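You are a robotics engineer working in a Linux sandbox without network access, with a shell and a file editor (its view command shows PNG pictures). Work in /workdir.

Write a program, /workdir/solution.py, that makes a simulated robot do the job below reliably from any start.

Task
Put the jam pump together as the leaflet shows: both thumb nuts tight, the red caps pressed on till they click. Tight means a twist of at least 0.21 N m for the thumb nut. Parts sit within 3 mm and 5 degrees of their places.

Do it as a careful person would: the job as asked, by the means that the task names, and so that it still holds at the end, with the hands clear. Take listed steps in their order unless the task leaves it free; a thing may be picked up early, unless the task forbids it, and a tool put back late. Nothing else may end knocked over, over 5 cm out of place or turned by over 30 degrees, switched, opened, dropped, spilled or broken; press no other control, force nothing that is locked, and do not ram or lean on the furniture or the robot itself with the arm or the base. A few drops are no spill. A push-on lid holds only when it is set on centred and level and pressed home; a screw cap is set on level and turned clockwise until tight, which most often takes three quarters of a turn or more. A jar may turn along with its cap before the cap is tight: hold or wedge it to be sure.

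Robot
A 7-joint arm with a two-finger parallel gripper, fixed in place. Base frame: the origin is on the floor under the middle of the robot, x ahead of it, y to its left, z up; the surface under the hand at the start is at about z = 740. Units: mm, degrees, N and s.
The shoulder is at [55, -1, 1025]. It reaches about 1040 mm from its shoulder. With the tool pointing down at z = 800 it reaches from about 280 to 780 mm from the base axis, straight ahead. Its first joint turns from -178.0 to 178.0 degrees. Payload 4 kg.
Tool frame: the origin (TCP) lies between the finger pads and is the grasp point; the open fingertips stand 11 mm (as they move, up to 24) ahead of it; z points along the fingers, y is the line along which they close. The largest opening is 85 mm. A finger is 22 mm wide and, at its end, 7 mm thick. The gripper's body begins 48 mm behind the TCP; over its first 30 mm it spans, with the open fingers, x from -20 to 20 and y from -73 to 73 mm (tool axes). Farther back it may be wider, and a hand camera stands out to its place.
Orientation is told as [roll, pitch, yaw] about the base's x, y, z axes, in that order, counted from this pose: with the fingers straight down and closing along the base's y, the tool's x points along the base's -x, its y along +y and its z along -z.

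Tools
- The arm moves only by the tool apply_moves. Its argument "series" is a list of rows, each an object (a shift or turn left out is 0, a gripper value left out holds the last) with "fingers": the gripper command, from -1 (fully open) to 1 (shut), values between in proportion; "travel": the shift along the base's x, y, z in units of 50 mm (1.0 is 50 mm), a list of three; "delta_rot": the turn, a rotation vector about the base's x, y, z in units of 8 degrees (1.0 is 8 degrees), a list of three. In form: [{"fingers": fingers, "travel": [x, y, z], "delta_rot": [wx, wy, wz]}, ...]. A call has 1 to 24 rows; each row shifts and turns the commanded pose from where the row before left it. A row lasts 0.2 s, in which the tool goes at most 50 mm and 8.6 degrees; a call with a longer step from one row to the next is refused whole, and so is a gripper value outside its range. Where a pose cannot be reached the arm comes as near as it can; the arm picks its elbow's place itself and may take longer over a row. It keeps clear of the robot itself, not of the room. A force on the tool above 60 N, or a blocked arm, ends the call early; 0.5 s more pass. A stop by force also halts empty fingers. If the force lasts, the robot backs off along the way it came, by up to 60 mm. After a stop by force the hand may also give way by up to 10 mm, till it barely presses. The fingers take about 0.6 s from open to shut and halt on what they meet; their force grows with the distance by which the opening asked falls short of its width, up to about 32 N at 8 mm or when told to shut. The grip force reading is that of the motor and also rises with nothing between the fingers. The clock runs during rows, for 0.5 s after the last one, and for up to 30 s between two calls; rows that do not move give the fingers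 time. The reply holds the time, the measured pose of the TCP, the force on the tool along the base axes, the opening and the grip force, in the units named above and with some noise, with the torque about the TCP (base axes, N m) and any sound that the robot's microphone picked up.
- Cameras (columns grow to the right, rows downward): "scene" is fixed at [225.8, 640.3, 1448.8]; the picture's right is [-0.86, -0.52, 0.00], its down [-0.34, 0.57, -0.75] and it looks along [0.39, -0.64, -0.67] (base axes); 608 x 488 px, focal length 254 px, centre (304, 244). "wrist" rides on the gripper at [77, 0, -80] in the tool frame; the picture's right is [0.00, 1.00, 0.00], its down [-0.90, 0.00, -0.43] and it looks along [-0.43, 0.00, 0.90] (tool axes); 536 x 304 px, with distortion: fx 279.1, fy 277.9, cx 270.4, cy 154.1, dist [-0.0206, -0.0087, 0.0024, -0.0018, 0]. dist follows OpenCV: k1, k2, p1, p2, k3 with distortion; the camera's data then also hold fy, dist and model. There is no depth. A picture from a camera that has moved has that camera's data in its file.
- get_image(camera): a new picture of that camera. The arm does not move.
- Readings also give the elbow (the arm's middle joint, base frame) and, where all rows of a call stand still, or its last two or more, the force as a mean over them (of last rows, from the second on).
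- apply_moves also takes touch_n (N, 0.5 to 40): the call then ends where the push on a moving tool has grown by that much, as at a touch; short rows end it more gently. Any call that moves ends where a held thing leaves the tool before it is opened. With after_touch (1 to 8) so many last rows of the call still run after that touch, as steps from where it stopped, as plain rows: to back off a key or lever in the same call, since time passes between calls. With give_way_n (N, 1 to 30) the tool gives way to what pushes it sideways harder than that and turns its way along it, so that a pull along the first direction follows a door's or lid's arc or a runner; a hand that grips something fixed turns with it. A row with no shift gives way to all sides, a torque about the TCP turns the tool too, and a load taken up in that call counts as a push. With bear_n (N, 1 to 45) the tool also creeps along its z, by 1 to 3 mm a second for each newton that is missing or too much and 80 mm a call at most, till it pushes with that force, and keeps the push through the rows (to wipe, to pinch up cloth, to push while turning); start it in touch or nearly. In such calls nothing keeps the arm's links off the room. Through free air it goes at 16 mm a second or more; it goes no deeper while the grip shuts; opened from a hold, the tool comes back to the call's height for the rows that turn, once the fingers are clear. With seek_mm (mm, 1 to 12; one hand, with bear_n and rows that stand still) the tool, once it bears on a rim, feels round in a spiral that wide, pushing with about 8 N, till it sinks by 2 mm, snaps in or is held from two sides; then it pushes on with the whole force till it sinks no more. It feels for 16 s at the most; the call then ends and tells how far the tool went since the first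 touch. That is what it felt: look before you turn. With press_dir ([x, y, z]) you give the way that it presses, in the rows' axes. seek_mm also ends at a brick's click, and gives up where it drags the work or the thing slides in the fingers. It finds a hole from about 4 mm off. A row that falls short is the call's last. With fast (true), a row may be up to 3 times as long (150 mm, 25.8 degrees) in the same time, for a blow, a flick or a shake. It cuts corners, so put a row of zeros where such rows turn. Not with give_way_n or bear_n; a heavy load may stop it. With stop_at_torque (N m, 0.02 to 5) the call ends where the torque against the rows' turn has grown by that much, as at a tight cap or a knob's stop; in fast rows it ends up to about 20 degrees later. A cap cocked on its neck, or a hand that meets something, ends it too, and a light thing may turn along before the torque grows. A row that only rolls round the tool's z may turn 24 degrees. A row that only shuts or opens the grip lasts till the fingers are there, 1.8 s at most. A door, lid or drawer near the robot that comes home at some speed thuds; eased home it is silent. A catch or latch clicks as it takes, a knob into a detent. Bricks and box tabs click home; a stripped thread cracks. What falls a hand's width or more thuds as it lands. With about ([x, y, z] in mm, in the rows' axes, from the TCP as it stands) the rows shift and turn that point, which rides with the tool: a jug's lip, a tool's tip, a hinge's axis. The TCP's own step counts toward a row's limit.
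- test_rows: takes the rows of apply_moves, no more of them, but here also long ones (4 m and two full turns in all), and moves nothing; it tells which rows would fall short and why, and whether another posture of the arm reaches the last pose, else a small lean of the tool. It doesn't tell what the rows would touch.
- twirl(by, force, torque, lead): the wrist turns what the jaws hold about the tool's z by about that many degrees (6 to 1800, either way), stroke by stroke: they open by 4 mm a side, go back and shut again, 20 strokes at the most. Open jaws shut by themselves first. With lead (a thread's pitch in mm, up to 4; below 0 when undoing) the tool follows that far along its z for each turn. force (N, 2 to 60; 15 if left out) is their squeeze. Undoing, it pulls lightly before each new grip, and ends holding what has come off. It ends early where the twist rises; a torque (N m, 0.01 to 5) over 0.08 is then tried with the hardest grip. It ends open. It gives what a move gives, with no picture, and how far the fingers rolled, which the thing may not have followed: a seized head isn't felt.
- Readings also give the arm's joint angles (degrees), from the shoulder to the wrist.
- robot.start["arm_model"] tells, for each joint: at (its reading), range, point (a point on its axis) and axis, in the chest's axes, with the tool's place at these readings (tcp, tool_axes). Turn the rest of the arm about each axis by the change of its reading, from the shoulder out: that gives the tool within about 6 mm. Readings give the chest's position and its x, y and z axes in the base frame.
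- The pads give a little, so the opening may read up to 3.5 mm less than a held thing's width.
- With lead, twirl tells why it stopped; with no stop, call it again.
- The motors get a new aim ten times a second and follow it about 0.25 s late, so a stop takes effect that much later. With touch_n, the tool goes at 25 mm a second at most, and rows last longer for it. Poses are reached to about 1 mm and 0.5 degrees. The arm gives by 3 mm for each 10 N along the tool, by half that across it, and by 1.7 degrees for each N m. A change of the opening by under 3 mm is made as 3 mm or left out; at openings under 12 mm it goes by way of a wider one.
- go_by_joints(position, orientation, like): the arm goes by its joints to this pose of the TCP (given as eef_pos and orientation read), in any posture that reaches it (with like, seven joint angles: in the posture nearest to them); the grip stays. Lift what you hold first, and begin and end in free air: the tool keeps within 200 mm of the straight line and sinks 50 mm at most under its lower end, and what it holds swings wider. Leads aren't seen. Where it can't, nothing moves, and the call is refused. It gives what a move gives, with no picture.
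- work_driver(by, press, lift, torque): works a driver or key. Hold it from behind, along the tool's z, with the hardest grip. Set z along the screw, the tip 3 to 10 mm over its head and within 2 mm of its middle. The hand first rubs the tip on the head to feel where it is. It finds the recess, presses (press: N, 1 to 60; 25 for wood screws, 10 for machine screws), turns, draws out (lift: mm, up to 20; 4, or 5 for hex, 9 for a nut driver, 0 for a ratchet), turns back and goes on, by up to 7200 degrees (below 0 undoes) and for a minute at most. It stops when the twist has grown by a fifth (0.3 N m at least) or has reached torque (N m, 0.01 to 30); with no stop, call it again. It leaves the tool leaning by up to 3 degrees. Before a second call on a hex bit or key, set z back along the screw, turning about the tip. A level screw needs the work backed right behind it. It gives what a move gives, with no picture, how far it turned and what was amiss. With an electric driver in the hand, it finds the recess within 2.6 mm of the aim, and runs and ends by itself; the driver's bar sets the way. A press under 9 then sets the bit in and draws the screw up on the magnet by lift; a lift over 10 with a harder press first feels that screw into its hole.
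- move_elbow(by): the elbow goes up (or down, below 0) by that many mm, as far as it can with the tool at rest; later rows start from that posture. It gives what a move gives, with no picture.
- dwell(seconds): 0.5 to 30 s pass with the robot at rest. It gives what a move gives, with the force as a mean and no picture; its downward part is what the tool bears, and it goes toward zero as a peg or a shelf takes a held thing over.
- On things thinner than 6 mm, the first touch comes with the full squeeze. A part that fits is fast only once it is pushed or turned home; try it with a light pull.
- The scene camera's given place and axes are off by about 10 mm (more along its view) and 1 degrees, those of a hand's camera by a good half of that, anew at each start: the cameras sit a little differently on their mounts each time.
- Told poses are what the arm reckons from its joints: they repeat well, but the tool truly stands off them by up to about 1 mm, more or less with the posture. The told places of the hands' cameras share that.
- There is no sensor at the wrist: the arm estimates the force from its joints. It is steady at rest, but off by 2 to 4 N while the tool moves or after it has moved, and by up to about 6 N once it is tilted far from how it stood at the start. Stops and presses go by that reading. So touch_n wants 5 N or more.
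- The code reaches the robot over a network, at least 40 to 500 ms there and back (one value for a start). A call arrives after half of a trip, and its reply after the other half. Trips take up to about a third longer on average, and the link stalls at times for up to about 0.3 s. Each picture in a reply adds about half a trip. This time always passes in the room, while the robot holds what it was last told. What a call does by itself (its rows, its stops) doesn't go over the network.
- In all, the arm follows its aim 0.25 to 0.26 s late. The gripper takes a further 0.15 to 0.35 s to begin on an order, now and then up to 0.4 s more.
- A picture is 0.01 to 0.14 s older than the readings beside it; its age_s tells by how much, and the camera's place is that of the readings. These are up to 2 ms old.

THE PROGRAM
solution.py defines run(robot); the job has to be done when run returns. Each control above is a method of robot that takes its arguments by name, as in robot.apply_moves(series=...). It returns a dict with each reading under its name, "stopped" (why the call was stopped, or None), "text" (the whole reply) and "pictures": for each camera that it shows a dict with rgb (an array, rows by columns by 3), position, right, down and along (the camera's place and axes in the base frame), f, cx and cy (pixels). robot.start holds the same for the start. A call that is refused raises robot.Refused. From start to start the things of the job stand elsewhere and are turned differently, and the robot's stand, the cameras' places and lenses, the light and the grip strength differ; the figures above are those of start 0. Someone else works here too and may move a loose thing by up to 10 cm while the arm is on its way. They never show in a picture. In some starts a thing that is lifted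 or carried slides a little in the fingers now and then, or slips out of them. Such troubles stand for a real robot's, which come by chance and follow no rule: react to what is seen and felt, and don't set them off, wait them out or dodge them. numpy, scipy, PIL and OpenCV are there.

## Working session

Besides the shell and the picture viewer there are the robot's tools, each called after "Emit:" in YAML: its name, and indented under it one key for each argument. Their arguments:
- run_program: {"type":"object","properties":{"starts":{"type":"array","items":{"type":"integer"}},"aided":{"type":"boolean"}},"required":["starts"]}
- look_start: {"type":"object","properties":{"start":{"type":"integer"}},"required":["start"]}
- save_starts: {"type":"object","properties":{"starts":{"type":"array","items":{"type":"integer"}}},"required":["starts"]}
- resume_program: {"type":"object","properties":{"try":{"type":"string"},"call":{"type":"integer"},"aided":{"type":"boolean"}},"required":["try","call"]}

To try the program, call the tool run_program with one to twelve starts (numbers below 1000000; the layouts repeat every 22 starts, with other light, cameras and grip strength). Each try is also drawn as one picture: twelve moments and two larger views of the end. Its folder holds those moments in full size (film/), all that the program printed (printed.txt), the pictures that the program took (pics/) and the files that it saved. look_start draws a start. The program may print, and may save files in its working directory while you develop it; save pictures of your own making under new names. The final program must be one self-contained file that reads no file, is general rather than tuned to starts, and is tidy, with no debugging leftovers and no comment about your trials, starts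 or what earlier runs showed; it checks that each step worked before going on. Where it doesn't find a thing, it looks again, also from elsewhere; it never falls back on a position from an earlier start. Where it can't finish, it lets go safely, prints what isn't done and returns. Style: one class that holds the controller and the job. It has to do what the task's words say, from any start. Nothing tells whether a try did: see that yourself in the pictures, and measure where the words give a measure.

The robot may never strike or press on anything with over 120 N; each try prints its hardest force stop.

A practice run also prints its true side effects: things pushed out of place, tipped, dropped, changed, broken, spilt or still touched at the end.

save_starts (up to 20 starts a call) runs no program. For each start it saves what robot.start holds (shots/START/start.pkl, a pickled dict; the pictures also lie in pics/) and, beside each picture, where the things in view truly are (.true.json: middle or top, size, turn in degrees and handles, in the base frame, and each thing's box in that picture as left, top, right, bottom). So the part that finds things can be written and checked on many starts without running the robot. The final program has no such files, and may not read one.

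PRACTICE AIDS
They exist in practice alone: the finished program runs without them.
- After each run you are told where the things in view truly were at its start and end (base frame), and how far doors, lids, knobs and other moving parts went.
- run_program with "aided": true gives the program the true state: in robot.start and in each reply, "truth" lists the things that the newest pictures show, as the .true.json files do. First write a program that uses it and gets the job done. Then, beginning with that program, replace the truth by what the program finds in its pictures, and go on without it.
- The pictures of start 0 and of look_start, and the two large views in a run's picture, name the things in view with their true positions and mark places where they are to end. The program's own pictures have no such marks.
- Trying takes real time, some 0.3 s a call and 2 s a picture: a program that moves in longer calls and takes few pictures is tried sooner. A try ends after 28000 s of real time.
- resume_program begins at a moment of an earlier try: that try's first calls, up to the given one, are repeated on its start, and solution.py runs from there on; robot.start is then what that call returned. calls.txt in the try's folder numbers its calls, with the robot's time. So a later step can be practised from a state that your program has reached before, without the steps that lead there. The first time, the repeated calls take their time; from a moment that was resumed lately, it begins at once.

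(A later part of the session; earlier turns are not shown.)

Emit:
run_program:
  starts: [12,13,14,15,16,17,18,19,20,21]
  aided: true

```text
start 12: the program ran to its end; ended at 29 s after 19 calls; force stops 0; side effects: none; picture: runs/009_start12/film.png
truly, at the start (base frame, mm): seat plate middle [618.0, 119.0, 759.0], turned -90.0 degrees; clamp plate middle [706.0, 119.0, 759.0], turned -90.0 degrees; yoke bar middle [467.0, -107.0, 752.0], turned -48.0 degrees; check valve middle [586.0, 386.0, 760.0], turned -157.0 degrees; cylinder middle [486.0, 466.0, 775.0], turned -59.0 degrees; piston middle [631.0, 410.0, 802.0], turned -90.0 degrees; check valve middle [691.0, 305.0, 754.0], turned 120.0 degrees; cylinder middle [364.0, 196.0, 775.0], turned 40.0 degrees; piston middle [631.0, 350.0, 802.0], turned -90.0 degrees; check valve middle [543.0, 330.0, 760.0], turned 89.0 degrees; cylinder middle [383.0, 296.0, 775.0], turned -133.0 degrees; piston middle [631.0, 290.0, 802.0], turned -90.0 degrees; rod cap middle [372.0, 62.0, 748.0], turned -37.0 degrees; rod cap middle [401.0, -265.0, 748.0], turned 143.0 degrees; rod cap middle [489.0, -207.0, 754.0], turned 39.0 degrees; thumb nut middle [753.0, -121.0, 750.0], turned -34.0 degrees
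truly, at the end (base frame, mm): seat plate middle [618.0, 119.0, 759.0], turned -90.0 degrees; clamp plate middle [706.0, 119.0, 759.0], turned -90.0 degrees; yoke bar middle [467.0, -107.0, 752.0], turned -48.0 degrees; check valve middle [586.0, 386.0, 760.0], turned -157.0 degrees; cylinder middle [486.0, 466.0, 775.0], turned -59.0 degrees; piston middle [631.0, 410.0, 802.0], turned -90.0 degrees; check valve middle [691.0, 305.0, 754.0], turned 120.0 degrees; cylinder middle [364.0, 196.0, 775.0], turned 40.0 degrees; piston middle [631.0, 350.0, 802.0], turned -90.0 degrees; check valve middle [543.0, 330.0, 760.0], turned 89.0 degrees; cylinder middle [383.0, 296.0, 775.0], turned -133.0 degrees; piston middle [631.0, 290.0, 802.0], turned -90.0 degrees; rod cap middle [372.0, 62.0, 748.0], turned -37.0 degrees; thumb nut middle [753.0, -121.0, 750.0], turned -34.0 degrees; thumb nut middle [419.0, 16.0, 750.0], turned -172.0 degrees; plate rest middle [662.0, 119.0, 747.0], turned -90.0 degrees
real 29 cpu 0 pics 9 {'go_by_joints': 4, 'apply_moves': 15, 'get_image': 10} 08:16:18

start 13: the program ran to its end; ended at 29 s after 19 calls; force stops 0; side effects: none; picture: runs/009_start13/film.png
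truly, at the start (base frame, mm): seat plate middle [626.0, 150.0, 759.0], turned -90.0 degrees; clamp plate middle [714.0, 150.0, 759.0], turned -90.0 degrees; yoke bar middle [751.0, -160.0, 749.0], turned -20.0 degrees; check valve middle [516.0, 533.0, 754.0], turned 82.0 degrees; cylinder middle [413.0, 468.0, 781.0], turned 126.0 degrees; piston middle [549.0, 468.0, 802.0], turned -89.0 degrees; check valve middle [699.0, 346.0, 754.0], turned 27.0 degrees; cylinder middle [348.0, 115.0, 775.0], turned 165.0 degrees; piston middle [550.0, 408.0, 802.0], turned -89.0 degrees; check valve middle [571.0, 259.0, 754.0], turned -25.0 degrees; cylinder middle [422.0, 205.0, 775.0], turned -16.0 degrees; piston middle [551.0, 348.0, 802.0], turned -89.0 degrees; rod cap middle [674.0, -37.0, 754.0], turned 137.0 degrees; rod cap middle [394.0, -106.0, 748.0], turned 104.0 degrees; rod cap middle [543.0, -228.0, 748.0], turned 167.0 degrees; thumb nut middle [410.0, 60.0, 750.0], turned -157.0 degrees
truly, at the end (base frame, mm): seat plate middle [626.0, 150.0, 759.0], turned -90.0 degrees; clamp plate middle [714.0, 150.0, 759.0], turned -90.0 degrees; check valve middle [516.0, 533.0, 754.0], turned 82.0 degrees; cylinder middle [413.0, 468.0, 781.0], turned 126.0 degrees; piston middle [549.0, 468.0, 802.0], turned -89.0 degrees; check valve middle [699.0, 346.0, 754.0], turned 27.0 degrees; cylinder middle [348.0, 115.0, 775.0], turned 165.0 degrees; piston middle [550.0, 408.0, 802.0], turned -89.0 degrees; check valve middle [571.0, 259.0, 754.0], turned -25.0 degrees; cylinder middle [422.0, 205.0, 775.0], turned -16.0 degrees; piston middle [551.0, 348.0, 802.0], turned -89.0 degrees; rod cap middle [394.0, -106.0, 748.0], turned 104.0 degrees; thumb nut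 middle [410.0, 60.0, 750.0], turned -157.0 degrees; thumb nut middle [314.0, 8.0, 750.0], turned -137.0 degrees; plate rest middle [670.0, 150.0, 747.0], turned -90.0 degrees; parts board middle [607.0, -103.0, 743.0], turned -95.0 degrees
real 30 cpu 0 pics 9 {'go_by_joints': 6, 'apply_moves': 14, 'get_image': 10} 08:16:36

start 14: the program ran to its end; ended at 25 s after 19 calls; force stops 0; side effects: none; picture: runs/009_start14/film.png
truly, at the start (base frame, mm): seat plate middle [120.0, -632.0, 759.0], turned 177.0 degrees; clamp plate middle [116.0, -720.0, 759.0], turned 177.0 degrees; yoke bar middle [-243.0, -516.0, 746.0], turned -126.0 degrees; check valve middle [366.0, -402.0, 754.0], turned 138.0 degrees; cylinder middle [423.0, -539.0, 781.0], turned 96.0 degrees; piston middle [460.0, -631.0, 802.0], turned -180.0 degrees; check valve middle [506.0, -370.0, 754.0], turned 106.0 degrees; cylinder middle [297.0, -726.0, 775.0], turned 87.0 degrees; piston middle [400.0, -631.0, 802.0], turned -180.0 degrees; check valve middle [534.0, -571.0, 754.0], turned 77.0 degrees; cylinder middle [422.0, -706.0, 775.0], turned -173.0 degrees; piston middle [340.0, -631.0, 802.0], turned -180.0 degrees; rod cap middle [213.0, -444.0, 748.0], turned -52.0 degrees; rod cap middle [-26.0, -492.0, 754.0], turned 50.0 degrees; rod cap middle [-196.0, -680.0, 748.0], turned -161.0 degrees; thumb nut middle [112.0, -328.0, 750.0], turned 29.0 degrees
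truly, at the end (base frame, mm): seat plate middle [120.0, -632.0, 759.0], turned 177.0 degrees; clamp plate middle [116.0, -720.0, 759.0], turned 177.0 degrees; yoke bar middle [-243.0, -516.0, 746.0], turned -126.0 degrees; check valve middle [366.0, -402.0, 754.0], turned 138.0 degrees; cylinder middle [423.0, -539.0, 781.0], turned 96.0 degrees; piston middle [460.0, -631.0, 802.0], turned -180.0 degrees; check valve middle [506.0, -370.0, 754.0], turned 106.0 degrees; cylinder middle [297.0, -726.0, 775.0], turned 87.0 degrees; piston middle [400.0, -631.0, 802.0], turned -180.0 degrees; check valve middle [534.0, -571.0, 754.0], turned 77.0 degrees; cylinder middle [422.0, -706.0, 775.0], turned -173.0 degrees; piston middle [340.0, -631.0, 802.0], turned -180.0 degrees; rod cap middle [213.0, -444.0, 748.0], turned -52.0 degrees; rod cap middle [-26.0, -492.0, 754.0], turned 50.0 degrees; rod cap middle [-196.0, -680.0, 748.0], turned -161.0 degrees; thumb nut middle [112.0, -328.0, 750.0], turned 29.0 degrees
real 26 cpu 0 pics 9 {'go_by_joints': 4, 'apply_moves': 13, 'get_image': 8} 08:16:57

start 15: the program ran to its end; ended at 26 s after 19 calls; force stops 0; side effects: none; picture: runs/009_start15/film.png
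truly, at the start (base frame, mm): seat plate middle [441.0, -513.0, 759.0], turned -139.0 degrees; clamp plate middle [499.0, -579.0, 759.0], turned -139.0 degrees; yoke bar middle [322.0, -732.0, 751.0], turned -169.0 degrees; check valve middle [720.0, -242.0, 754.0], turned 108.0 degrees; cylinder middle [654.0, -200.0, 757.0], turned 136.0 degrees; piston middle [666.0, -311.0, 802.0], turned -134.0 degrees; check valve middle [292.0, -226.0, 754.0], turned -164.0 degrees; cylinder middle [535.0, -352.0, 781.0], turned 45.0 degrees; piston middle [624.0, -354.0, 802.0], turned -134.0 degrees; check valve middle [690.0, -414.0, 754.0], turned -134.0 degrees; cylinder middle [599.0, -127.0, 775.0], turned 91.0 degrees; piston middle [582.0, -398.0, 802.0], turned -134.0 degrees; rod cap middle [79.0, -589.0, 748.0], turned -47.0 degrees; rod cap middle [346.0, -631.0, 748.0], turned -75.0 degrees; rod cap middle [314.0, -321.0, 748.0], turned -168.0 degrees; thumb nut middle [305.0, -405.0, 750.0], turned -39.0 degrees
truly, at the end (base frame, mm): seat plate middle [441.0, -513.0, 759.0], turned -139.0 degrees; clamp plate middle [499.0, -579.0, 759.0], turned -139.0 degrees; yoke bar middle [322.0, -732.0, 751.0], turned -169.0 degrees; check valve middle [720.0, -242.0, 754.0], turned 108.0 degrees; cylinder middle [654.0, -200.0, 757.0], turned 136.0 degrees; piston middle [666.0, -311.0, 802.0], turned -134.0 degrees; check valve middle [292.0, -226.0, 754.0], turned -164.0 degrees; cylinder middle [535.0, -352.0, 781.0], turned 45.0 degrees; piston middle [624.0, -354.0, 802.0], turned -134.0 degrees; check valve middle [690.0, -414.0, 754.0], turned -134.0 degrees; cylinder middle [599.0, -127.0, 775.0], turned 91.0 degrees; piston middle [582.0, -398.0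, 802.0], turned -134.0 degrees; rod cap middle [346.0, -631.0, 748.0], turned -75.0 degrees; rod cap middle [314.0, -321.0, 748.0], turned -168.0 degrees; thumb nut middle [305.0, -405.0, 750.0], turned -39.0 degrees; thumb nut middle [147.0, -473.0, 750.0], turned -8.0 degrees
real 27 cpu 0 pics 9 {'go_by_joints': 4, 'apply_moves': 14, 'get_image': 9} 08:16:18

start 16: the program ran to its end; ended at 29 s after 19 calls; force stops 0; side effects: none; picture: runs/009_start16/film.png
truly, at the start (base frame, mm): seat plate middle [622.0, 53.0, 759.0], turned -92.0 degrees; clamp plate middle [710.0, 51.0, 759.0], turned -92.0 degrees; yoke bar middle [734.0, -164.0, 746.0], turned -95.0 degrees; check valve middle [717.0, 360.0, 754.0], turned -61.0 degrees; cylinder middle [369.0, 18.0, 775.0], turned 3.0 degrees; piston middle [612.0, 363.0, 802.0], turned -89.0 degrees; check valve middle [678.0, 262.0, 754.0], turned 106.0 degrees; cylinder middle [554.0, 438.0, 775.0], turned -83.0 degrees; piston middle [613.0, 303.0, 802.0], turned -89.0 degrees; check valve middle [416.0, 81.0, 754.0], turned 71.0 degrees; cylinder middle [404.0, 415.0, 775.0], turned 48.0 degrees; piston middle [614.0, 243.0, 802.0], turned -89.0 degrees; rod cap middle [415.0, -108.0, 748.0], turned -174.0 degrees; rod cap middle [517.0, -172.0, 754.0], turned 148.0 degrees; rod cap middle [587.0, -349.0, 748.0], turned 25.0 degrees; thumb nut middle [399.0, -62.0, 750.0], turned 27.0 degrees
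truly, at the end (base frame, mm): seat plate middle [622.0, 53.0, 759.0], turned -92.0 degrees; clamp plate middle [710.0, 51.0, 759.0], turned -92.0 degrees; yoke bar middle [734.0, -164.0, 746.0], turned -95.0 degrees; check valve middle [717.0, 360.0, 754.0], turned -61.0 degrees; cylinder middle [369.0, 18.0, 775.0], turned 3.0 degrees; piston middle [612.0, 363.0, 802.0], turned -89.0 degrees; check valve middle [678.0, 262.0, 754.0], turned 106.0 degrees; cylinder middle [554.0, 438.0, 775.0], turned -83.0 degrees; piston middle [613.0, 303.0, 802.0], turned -89.0 degrees; check valve middle [416.0, 81.0, 754.0], turned 71.0 degrees; cylinder middle [404.0, 415.0, 775.0], turned 48.0 degrees; piston middle [614.0, 243.0, 802.0], turned -89.0 degrees; rod cap middle [415.0, -108.0, 748.0], turned -174.0 degrees; rod cap middle [517.0, -172.0, 754.0], turned 148.0 degrees; thumb nut middle [399.0, -62.0, 750.0], turned 27.0 degrees; thumb nut middle [512.0, -344.0, 750.0], turned -108.0 degrees
real 28 cpu 0 pics 9 {'go_by_joints': 4, 'apply_moves': 14, 'get_image': 9} 08:16:37

start 17: the program ran to its end; ended at 31 s after 19 calls; force stops 0; side effects: none; picture: runs/009_start17/film.png
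truly, at the start (base frame, mm): seat plate middle [690.0, -115.0, 759.0], turned -92.0 degrees; clamp plate middle [770.0, -108.0, 759.0], turned -86.0 degrees; yoke bar middle [612.0, -414.0, 751.0], turned -88.0 degrees; check valve middle [669.0, 277.0, 754.0], turned 24.0 degrees; cylinder middle [481.0, 132.0, 775.0], turned -127.0 degrees; piston middle [681.0, 210.0, 802.0], turned -90.0 degrees; check valve middle [542.0, 286.0, 754.0], turned -103.0 degrees; cylinder middle [650.0, 15.0, 757.0], turned -2.0 degrees; piston middle [681.0, 150.0, 802.0], turned -90.0 degrees; check valve middle [845.0, 203.0, 754.0], turned 44.0 degrees; cylinder middle [407.0, 10.0, 775.0], turned 136.0 degrees; piston middle [681.0, 90.0, 802.0], turned -90.0 degrees; rod cap middle [468.0, -117.0, 748.0], turned 130.0 degrees; rod cap middle [484.0, -205.0, 748.0], turned -163.0 degrees; rod cap middle [788.0, -393.0, 748.0], turned -42.0 degrees; thumb nut middle [683.0, -265.0, 750.0], turned 118.0 degrees
truly, at the end (base frame, mm): seat plate middle [690.0, -115.0, 759.0], turned -92.0 degrees; clamp plate middle [770.0, -108.0, 759.0], turned -86.0 degrees; yoke bar middle [612.0, -414.0, 751.0], turned -88.0 degrees; check valve middle [669.0, 277.0, 754.0], turned 24.0 degrees; cylinder middle [481.0, 132.0, 775.0], turned -127.0 degrees; piston middle [681.0, 210.0, 802.0], turned -90.0 degrees; check valve middle [542.0, 286.0, 754.0], turned -103.0 degrees; cylinder middle [650.0, 15.0, 757.0], turned -2.0 degrees; piston middle [681.0, 150.0, 802.0], turned -90.0 degrees; check valve middle [845.0, 203.0, 754.0], turned 44.0 degrees; cylinder middle [407.0, 10.0, 775.0], turned 136.0 degrees; piston middle [681.0, 90.0, 802.0], turned -90.0 degrees; rod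 cap middle [468.0, -117.0, 748.0], turned 130.0 degrees; rod cap middle [484.0, -205.0, 748.0], turned -163.0 degrees; rod cap middle [788.0, -393.0, 748.0], turned -42.0 degrees; thumb nut middle [683.0, -265.0, 750.0], turned 118.0 degrees
real 29 cpu 0 pics 9 {'go_by_joints': 4, 'apply_moves': 16, 'get_image': 9} 08:16:56

start 18: the program ran to its end; ended at 29 s after 19 calls; force stops 0; side effects: none; picture: runs/009_start18/film.png
truly, at the start (base frame, mm): seat plate middle [626.0, 0.0, 759.0], turned -90.0 degrees; clamp plate middle [714.0, 0.0, 759.0], turned -90.0 degrees; yoke bar middle [686.0, -204.0, 752.0], turned 137.0 degrees; check valve middle [526.0, 398.0, 754.0], turned -119.0 degrees; cylinder middle [589.0, 171.0, 764.0], turned -17.0 degrees; piston middle [631.0, 310.0, 802.0], turned -90.0 degrees; check valve middle [578.0, 374.0, 754.0], turned -107.0 degrees; cylinder middle [387.0, 268.0, 775.0], turned 141.0 degrees; piston middle [631.0, 250.0, 802.0], turned -90.0 degrees; check valve middle [714.0, 315.0, 754.0], turned -13.0 degrees; cylinder middle [426.0, 123.0, 757.0], turned 86.0 degrees; piston middle [633.0, 191.0, 802.0], turned -87.0 degrees; rod cap middle [375.0, -51.0, 748.0], turned 43.0 degrees; thumb nut middle [493.0, -201.0, 753.0], turned 31.0 degrees; thumb nut middle [703.0, -352.0, 750.0], turned -137.0 degrees; peg board middle [565.0, 250.0, 752.0], turned -90.0 degrees
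truly, at the end (base frame, mm): seat plate middle [626.0, 0.0, 759.0], turned -90.0 degrees; clamp plate middle [714.0, 0.0, 759.0], turned -90.0 degrees; yoke bar middle [686.0, -204.0, 752.0], turned 137.0 degrees; check valve middle [526.0, 398.0, 754.0], turned -119.0 degrees; cylinder middle [589.0, 171.0, 764.0], turned -17.0 degrees; piston middle [631.0, 310.0, 802.0], turned -90.0 degrees; check valve middle [578.0, 374.0, 754.0], turned -107.0 degrees; cylinder middle [387.0, 268.0, 775.0], turned 141.0 degrees; piston middle [631.0, 250.0, 802.0], turned -90.0 degrees; check valve middle [714.0, 315.0, 754.0], turned -13.0 degrees; cylinder middle [426.0, 123.0, 757.0], turned 86.0 degrees; piston middle [633.0, 191.0, 802.0], turned -87.0 degrees; rod cap middle [375.0, -51.0, 748.0], turned 43.0 degrees; thumb nut middle [493.0, -201.0, 753.0], turned 31.0 degrees; thumb nut middle [703.0, -352.0, 750.0], turned -137.0 degrees; plate rest middle [670.0, 0.0, 747.0], turned -90.0 degrees
real 30 cpu 0 pics 9 {'go_by_joints': 4, 'apply_moves': 16, 'get_image': 10} 08:16:18

start 19: the program ran to its end; ended at 33 s after 19 calls; force stops 0; side effects: none; picture: runs/009_start19/film.png
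truly, at the start (base frame, mm): seat plate middle [407.0, -549.0, 759.0], turned -135.0 degrees; clamp plate middle [469.0, -611.0, 759.0], turned -135.0 degrees; yoke bar middle [99.0, -830.0, 746.0], turned 166.0 degrees; check valve middle [284.0, -303.0, 754.0], turned -14.0 degrees; cylinder middle [588.0, -457.0, 775.0], turned 80.0 degrees; piston middle [622.0, -320.0, 802.0], turned -149.0 degrees; check valve middle [542.0, -238.0, 760.0], turned 44.0 degrees; cylinder middle [631.0, -187.0, 757.0], turned 121.0 degrees; piston middle [570.0, -351.0, 802.0], turned -149.0 degrees; check valve middle [635.0, -408.0, 754.0], turned -119.0 degrees; cylinder middle [715.0, -442.0, 775.0], turned -49.0 degrees; piston middle [519.0, -382.0, 802.0], turned -149.0 degrees; rod cap middle [296.0, -599.0, 749.0], turned 45.0 degrees; rod cap middle [255.0, -487.0, 751.0], turned 87.0 degrees; rod cap middle [67.0, -666.0, 751.0], turned 170.0 degrees; thumb nut middle [88.0, -502.0, 750.0], turned -37.0 degrees
truly, at the end (base frame, mm): seat plate middle [407.0, -549.0, 759.0], turned -135.0 degrees; clamp plate middle [469.0, -611.0, 759.0], turned -135.0 degrees; yoke bar middle [99.0, -830.0, 746.0], turned 166.0 degrees; check valve middle [284.0, -303.0, 754.0], turned -14.0 degrees; cylinder middle [588.0, -457.0, 775.0], turned 80.0 degrees; piston middle [622.0, -320.0, 802.0], turned -149.0 degrees; check valve middle [542.0, -238.0, 760.0], turned 44.0 degrees; cylinder middle [631.0, -187.0, 757.0], turned 121.0 degrees; piston middle [570.0, -351.0, 802.0], turned -149.0 degrees; check valve middle [635.0, -408.0, 754.0], turned -119.0 degrees; cylinder middle [715.0, -442.0, 775.0], turned -49.0 degrees; piston middle [519.0, -382.0, 802.0],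 turned -149.0 degrees; rod cap middle [296.0, -599.0, 749.0], turned 45.0 degrees; rod cap middle [255.0, -487.0, 751.0], turned 87.0 degrees; rod cap middle [67.0, -666.0, 751.0], turned 170.0 degrees; thumb nut middle [88.0, -502.0, 750.0], turned -37.0 degrees
real 30 cpu 0 pics 9 {'go_by_joints': 3, 'apply_moves': 16, 'get_image': 11} 08:16:38

start 20: the program ran to its end; ended at 29 s after 19 calls; force stops 0; side effects: none; picture: runs/009_start20/film.png
truly, at the start (base frame, mm): seat plate middle [549.0, -407.0, 759.0], turned -135.0 degrees; clamp plate middle [611.0, -470.0, 759.0], turned -135.0 degrees; yoke bar middle [193.0, -613.0, 746.0], turned 102.0 degrees; check valve middle [635.0, -14.0, 754.0], turned 33.0 degrees; cylinder middle [498.0, -75.0, 775.0], turned -147.0 degrees; piston middle [771.0, -192.0, 802.0], turned -135.0 degrees; check valve middle [561.0, -165.0, 751.0], turned -123.0 degrees; cylinder middle [780.0, -85.0, 775.0], turned -110.0 degrees; piston middle [729.0, -234.0, 802.0], turned -135.0 degrees; check valve middle [738.0, -382.0, 754.0], turned -21.0 degrees; cylinder middle [773.0, -330.0, 775.0], turned 164.0 degrees; piston middle [687.0, -277.0, 802.0], turned -135.0 degrees; rod cap middle [458.0, -219.0, 748.0], turned 171.0 degrees; rod cap middle [428.0, -578.0, 754.0], turned -6.0 degrees; rod cap middle [308.0, -365.0, 748.0], turned 44.0 degrees; thumb nut middle [264.0, -332.0, 750.0], turned 8.0 degrees
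truly, at the end (base frame, mm): seat plate middle [549.0, -407.0, 759.0], turned -135.0 degrees; clamp plate middle [611.0, -470.0, 759.0], turned -135.0 degrees; yoke bar middle [193.0, -613.0, 746.0], turned 102.0 degrees; check valve middle [635.0, -14.0, 754.0], turned 33.0 degrees; cylinder middle [498.0, -75.0, 775.0], turned -147.0 degrees; piston middle [771.0, -192.0, 802.0], turned -135.0 degrees; check valve middle [561.0, -165.0, 751.0], turned -123.0 degrees; cylinder middle [780.0, -85.0, 775.0], turned -110.0 degrees; piston middle [729.0, -234.0, 802.0], turned -135.0 degrees; check valve middle [738.0, -382.0, 754.0], turned -21.0 degrees; cylinder middle [773.0, -330.0, 775.0], turned 164.0 degrees; piston middle [687.0, -277.0, 802.0], turned -135.0 degrees; rod cap middle [458.0, -219.0, 748.0], turned 171.0 degrees; rod cap middle [428.0, -578.0, 754.0], turned -6.0 degrees; rod cap middle [308.0, -365.0, 748.0], turned 44.0 degrees; thumb nut middle [264.0, -332.0, 750.0], turned 8.0 degrees
real 28 cpu 0 pics 9 {'go_by_joints': 4, 'apply_moves': 14, 'get_image': 10} 08:16:16

start 21: the program ran to its end; ended at 36 s after 19 calls; force stops 0; side effects: none; picture: runs/009_start21/film.png
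truly, at the start (base frame, mm): seat plate middle [681.0, 11.0, 759.0], turned -93.0 degrees; clamp plate middle [769.0, 7.0, 759.0], turned -93.0 degrees; yoke bar middle [758.0, -290.0, 750.0], turned -145.0 degrees; check valve middle [634.0, 135.0, 751.0], turned 93.0 degrees; cylinder middle [352.0, 194.0, 775.0], turned -137.0 degrees; piston middle [681.0, 310.0, 802.0], turned -90.0 degrees; check valve middle [753.0, 172.0, 754.0], turned -102.0 degrees; cylinder middle [799.0, 370.0, 775.0], turned 24.0 degrees; piston middle [681.0, 250.0, 802.0], turned -90.0 degrees; check valve middle [773.0, 296.0, 754.0], turned 57.0 degrees; cylinder middle [578.0, 185.0, 781.0], turned -123.0 degrees; piston middle [681.0, 190.0, 802.0], turned -90.0 degrees; rod cap middle [672.0, -215.0, 754.0], turned 111.0 degrees; rod cap middle [451.0, -384.0, 748.0], turned -137.0 degrees; rod cap middle [493.0, -359.0, 748.0], turned -163.0 degrees; thumb nut middle [443.0, -254.0, 750.0], turned 34.0 degrees
truly, at the end (base frame, mm): seat plate middle [681.0, 11.0, 759.0], turned -93.0 degrees; clamp plate middle [769.0, 7.0, 759.0], turned -93.0 degrees; yoke bar middle [758.0, -290.0, 750.0], turned -145.0 degrees; check valve middle [634.0, 135.0, 751.0], turned 93.0 degrees; cylinder middle [352.0, 194.0, 775.0], turned -137.0 degrees; piston middle [681.0, 310.0, 802.0], turned -90.0 degrees; check valve middle [753.0, 172.0, 754.0], turned -102.0 degrees; cylinder middle [799.0, 370.0, 775.0], turned 24.0 degrees; piston middle [681.0, 250.0, 802.0], turned -90.0 degrees; check valve middle [773.0, 296.0, 754.0], turned 57.0 degrees; cylinder middle [578.0, 185.0, 781.0], turned -123.0 degrees; piston middle [681.0, 190.0, 802.0], turned -90.0 degrees; rod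 cap middle [672.0, -215.0, 754.0], turned 111.0 degrees; rod cap middle [451.0, -384.0, 748.0], turned -137.0 degrees; rod cap middle [493.0, -359.0, 748.0], turned -163.0 degrees; thumb nut middle [443.0, -254.0, 750.0], turned 34.0 degrees
real 31 cpu 0 pics 9 {'go_by_joints': 5, 'apply_moves': 16, 'get_image': 11} 08:16:36
```

```bash
cd /workdir && wc -l src/*.py dev/*.py && cat src/00_head.py src/10_geom.py
```

```text
   51 src/00_head.py
  173 src/10_geom.py
   43 src/20_hand.py
   69 src/30_image.py
  218 src/40_motion.py
   35 src/50_survey.py
   36 dev/base.py
   14 dev/cal0.py
   17 dev/cal1.py
   19 dev/cal2.py
    8 dev/e1.py
   17 dev/e2.py
   23 dev/e3.py
   26 dev/fake.py
   39 dev/harness.py
   13 dev/j_survey.py
  127 dev/lib0.py
   10 dev/list.py
    9 dev/mont.py
   12 dev/show.py
   28 dev/tri.py
  987 total
"""Puts the jam pump together in the order of its leaflet.

The hand camera is calibrated on the kit itself. Every thing is a small solid model whose edges are
fitted to the pictures; grasps and paths are planned against these models. Units: mm, degrees, N.
"""
from collections import namedtuple
from itertools import product
from types import SimpleNamespace

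import cv2
import numpy as np
from numpy.linalg import inv, norm
from scipy.spatial.transform import Rotation

X, Y, Z = np.eye(3)
FINGERS_DOWN = np.diag([-1.0, 1.0, -1.0])
WIDEST = 85.0

# A shape is a list of prisms along its z; hy is None for a round one; holes are (x, y, radius).
Prism = namedtuple("Prism", "x y z0 z1 hx hy holes")
RIM, FAR_RIM, MOUTH, FAR_MOUTH, FLANK = range(5)


def box(length, width, z0, z1, x=0.0, y=0.0, holes=()):
    return Prism(x, y, z0, z1, length / 2, width / 2, tuple((at, 0.0, d / 2) for at, d in holes))


def rod(diameter, z0, z1, x=0.0, y=0.0, bore=0.0):
    return Prism(x, y, z0, z1, diameter / 2, None, ((x, y, bore / 2),) if bore else ())


PORTS, STUDS, CUPS = (-50, 0, 50), (-98, 98), (-60, 0, 60)
CUP_ROW, BOARD = 66, 6
SHAPES = {
    "body": [box(268, 80, 0, BOARD), box(228, 56, BOARD, 46, holes=[(x, 12.5) for x in PORTS])]
            + [rod(7.8, 46, 140, x) for x in STUDS] + [box(14, 23, 17, 31, x, -39.5) for x in PORTS]
            + [rod(11, BOARD, 9, x, y) for x in (-124, 124) for y in (-31, 31)],
    "rack": [box(176, 200, 0, BOARD)] + [rod(38, BOARD, 21.5, x, CUP_ROW, 29.8) for x in CUPS]
            + [rod(21, BOARD, 24, x, -68, 12.2) for x in CUPS] + [rod(25, BOARD, 23, x, -2) for x in CUPS],
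    "mat": [box(150, 200, 0, BOARD)],
    "rest": [box(10, 160, 0, 14, x) for x in (-75, 75)] + [box(140, 24, 0, 4)],
    "leaflet": [box(430, 300, -4, 0, y=150)],
    "seat plate": [box(227.7, 51.7, 0, 10, holes=[(x, 37.5) for x in PORTS] + [(x, 9.5) for x in STUDS])],
    "clamp plate": [box(228, 48, 0, 10, holes=[(x, 13.5) for x in PORTS] + [(x, 9.4) for x in STUDS])],
    "yoke bar": [box(128, 24, 0, 12, holes=[(x, 9.4) for x in PORTS])],
    "check valve": [rod(10.8, 0, 16), rod(22.8, 16, 27.7)],
    "cylinder": [rod(35.7, 0, 70, bore=28.3)],
    "piston": [rod(26.7, 0, 21), rod(11.8, 21, 90.5), rod(7.7, 90.5, 113)],
    "thumb nut": [rod(17, 0, 7, bore=8.3), rod(29.4, 7, 20, bore=8.3)],
    "rod cap": [rod(18.5, 0, 16.5)],
}


# ---------------------------------------------------------------- geometry

def unit(v):
    v = np.asarray(v, float)
    return v / np.maximum(np.linalg.norm(v, axis=-1, keepdims=True), 1e-12)


def turn(axis, degrees):
    """Rotation matrix about an axis."""
    return Rotation.from_rotvec(unit(axis) * np.radians(degrees)).as_matrix()


def turn_between(a, b):
    """The smallest rotation that takes direction a to direction b."""
    axis = np.cross(a, b)
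    if np.linalg.norm(axis) < 1e-9:
        axis = np.cross(a, X if abs(a[0]) < 0.9 else Y)
    return turn(axis, angle(a, b))


def rotvec(R):
    return Rotation.from_matrix(R).as_rotvec(degrees=True)


def angle(a, b):
    return np.degrees(np.arccos(np.clip((unit(a) * unit(b)).sum(-1), -1, 1)))


def wrap(degrees):
    return (degrees + 180) % 360 - 180


def heading(v):
    return np.degrees(np.arctan2(v[..., 1], v[..., 0]))


def pose(p=(0, 0, 0), R=None):
    T = np.eye(4)
    T[:3, 3] = p
    if R is not None:
        T[:3, :3] = R
    return T


def shifted(T, by):
    return pose(T[:3, 3] + by, T[:3, :3])


def to_world(T, points):
    return np.asarray(points, float) @ T[:3, :3].T + T[:3, 3]


def to_local(T, points):
    return (np.asarray(points, float) - T[:3, 3]) @ T[:3, :3]


def nudged(T, twist):
    """T shifted by twist[:3] and turned about its own origin by twist[3:] (radians)."""
    return pose(T[:3, 3] + twist[:3], Rotation.from_rotvec(twist[3:]).as_matrix() @ T[:3, :3])


def between(A, B, mm, degrees):
    """Poses on the straight way from A to B (B included) in steps of at most mm and degrees."""
    twist = np.r_[B[:3, 3] - A[:3, 3], np.radians(rotvec(B[:3, :3] @ A[:3, :3].T))]
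    n = int(np.ceil(max(norm(twist[:3]) / mm, np.degrees(norm(twist[3:])) / degrees, 1e-6)))
    return [nudged(A, twist * (i + 1) / n) for i in range(n)]


def bounding_radius(shape):
    return max(np.hypot(np.hypot(abs(p.x) + p.hx, abs(p.y) + (p.hy or 0)), max(-p.z0, p.z1)) for p in shape)


def distance_to(shape, q):
    """Signed distance from points q, given in the shape's frame, to the shape with its holes filled."""
    best = np.full(q.shape[:-1], np.inf)
    for p in shape:
        x, y = np.abs(q[..., 0] - p.x), np.abs(q[..., 1] - p.y)
        if p.hy is None:
            side = np.hypot(x, y) - p.hx
        else:
            x, y = x - p.hx, y - p.hy
            side = np.hypot(np.maximum(x, 0), np.maximum(y, 0)) + np.minimum(np.maximum(x, y), 0)
        end = np.maximum(p.z0 - q[..., 2], q[..., 2] - p.z1)
        outside = np.hypot(np.maximum(side, 0), np.maximum(end, 0))
        best = np.minimum(best, outside + np.minimum(np.maximum(side, end), 0))
    return best


def cast(shape, eye, rays):
    """Distance along unit rays from eye to the shape, all in the shape's frame; inf where they miss."""
    rays = np.where(np.abs(rays) < 1e-9, 1e-9, rays)
    flat = rays[:, 0] ** 2 + rays[:, 1] ** 2

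    def slab(axis, low, high):
        a, b = (low - eye[axis]) / rays[:, axis], (high - eye[axis]) / rays[:, axis]
        return np.minimum(a, b), np.maximum(a, b)

    def disc(x, y, r):
        dx, dy = eye[0] - x, eye[1] - y
        middle = -(dx * rays[:, 0] + dy * rays[:, 1]) / flat
        square = middle ** 2 - (dx * dx + dy * dy - r * r) / flat
        half = np.where(square > 0, np.sqrt(np.abs(square)), -1.0)
        return middle - half, middle + half

    best = np.full(len(rays), np.inf)
    for p in shape:
        spans = [slab(2, p.z0, p.z1)]
        if p.hy is None:
            spans.append(disc(p.x, p.y, p.hx))
        else:
            spans += [slab(0, p.x - p.hx, p.x + p.hx), slab(1, p.y - p.hy, p.y + p.hy)]
        enter, leave = np.max([s[0] for s in spans], 0), np.min([s[1] for s in spans], 0)
        for hole in p.holes:
            a, b = disc(*hole)
            enter = np.where((a < enter) & (enter < b), b, enter)
        best = np.where((enter < leave) & (enter > 0), np.minimum(best, enter), best)
    return best


def outline(shape, eye, step):
    """Points on the edges of a shape that face the eye, about step mm apart.

    Columns: point (0:3), tangent (3:6), way out of the material (6:9), kind of edge (9), prism (10).
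    """
    rows = []

    def add(points, tangents, outward, kind, index):
        block = np.empty((len(points), 11))
        block[:, 0:3], block[:, 3:6], block[:, 6:9], block[:, 9:] = points, tangents, outward, (kind, index)
        rows.append(block)

    def spread(half):
        n = max(2, int(2 * half / step))
        return ((np.arange(n) + 0.5) / n * 2 - 1) * half

    def circle(x, y, r):
        a = np.linspace(0, 2 * np.pi, max(12, int(2 * np.pi * r / step)), endpoint=False)
        out = np.c_[np.cos(a), np.sin(a), 0 * a]
        return out * r + (x, y, 0), out

    for index, p in enumerate(shape):
        centre = np.array([p.x, p.y, 0.0])
        if p.hy is None:
            contours = [(*circle(p.x, p.y, p.hx), RIM)]
            toward = (eye - centre) * (1, 1, 0)
            graze = np.degrees(np.arccos(min(1.0, p.hx / max(norm(toward), 1e-6))))
            grazing = [turn(Z, s * graze) @ unit(toward) for s in (1, -1)] if graze > 10 else []
            uprights = [(centre + out * p.hx, out) for out in grazing]
        else:
            contours = []
            for out, half, along in ((X, p.hx, p.hy), (-X, p.hx, p.hy), (Y, p.hy, p.hx), (-Y, p.hy, p.hx)):
                points = centre + out * half + spread(along)[:, None] * np.array([-out[1], out[0], 0])
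                contours.append((points, np.tile(out, (len(points), 1)), RIM))
            corners = [(centre + (sx * p.hx, sy * p.hy, 0), np.array([sx, sy, 0.0]))
                       for sx in (1, -1) for sy in (1, -1)]
            uprights = [(c, out) for c, out in corners if ((eye - c) * out).max() > 0]
        for hole in p.holes:
            points, out = circle(*hole)
            contours.append((points, -out, MOUTH))
        for points, out, kind in contours:
            tangents = np.c_[-out[:, 1], out[:, 0], out[:, 2]]
            wall_seen = ((eye - points) * out).sum(1) > 0
            for z, sign in ((p.z1, 1), (p.z0, -1)):
                if (eye[2] - z) * sign > 0:
                    add(points + z * Z, tangents, out, kind, index)
                else:
                    add(points[wall_seen] + z * Z, tangents[wall_seen], sign * Z, kind + 1, index)
        heights = ((p.z0 + p.z1) / 2 + spread((p.z1 - p.z0) / 2))[:, None] * Z
        for foot, out in uprights:
            add(foot + heights, Z, out, FLANK, index)
    return np.vstack(rows)
```

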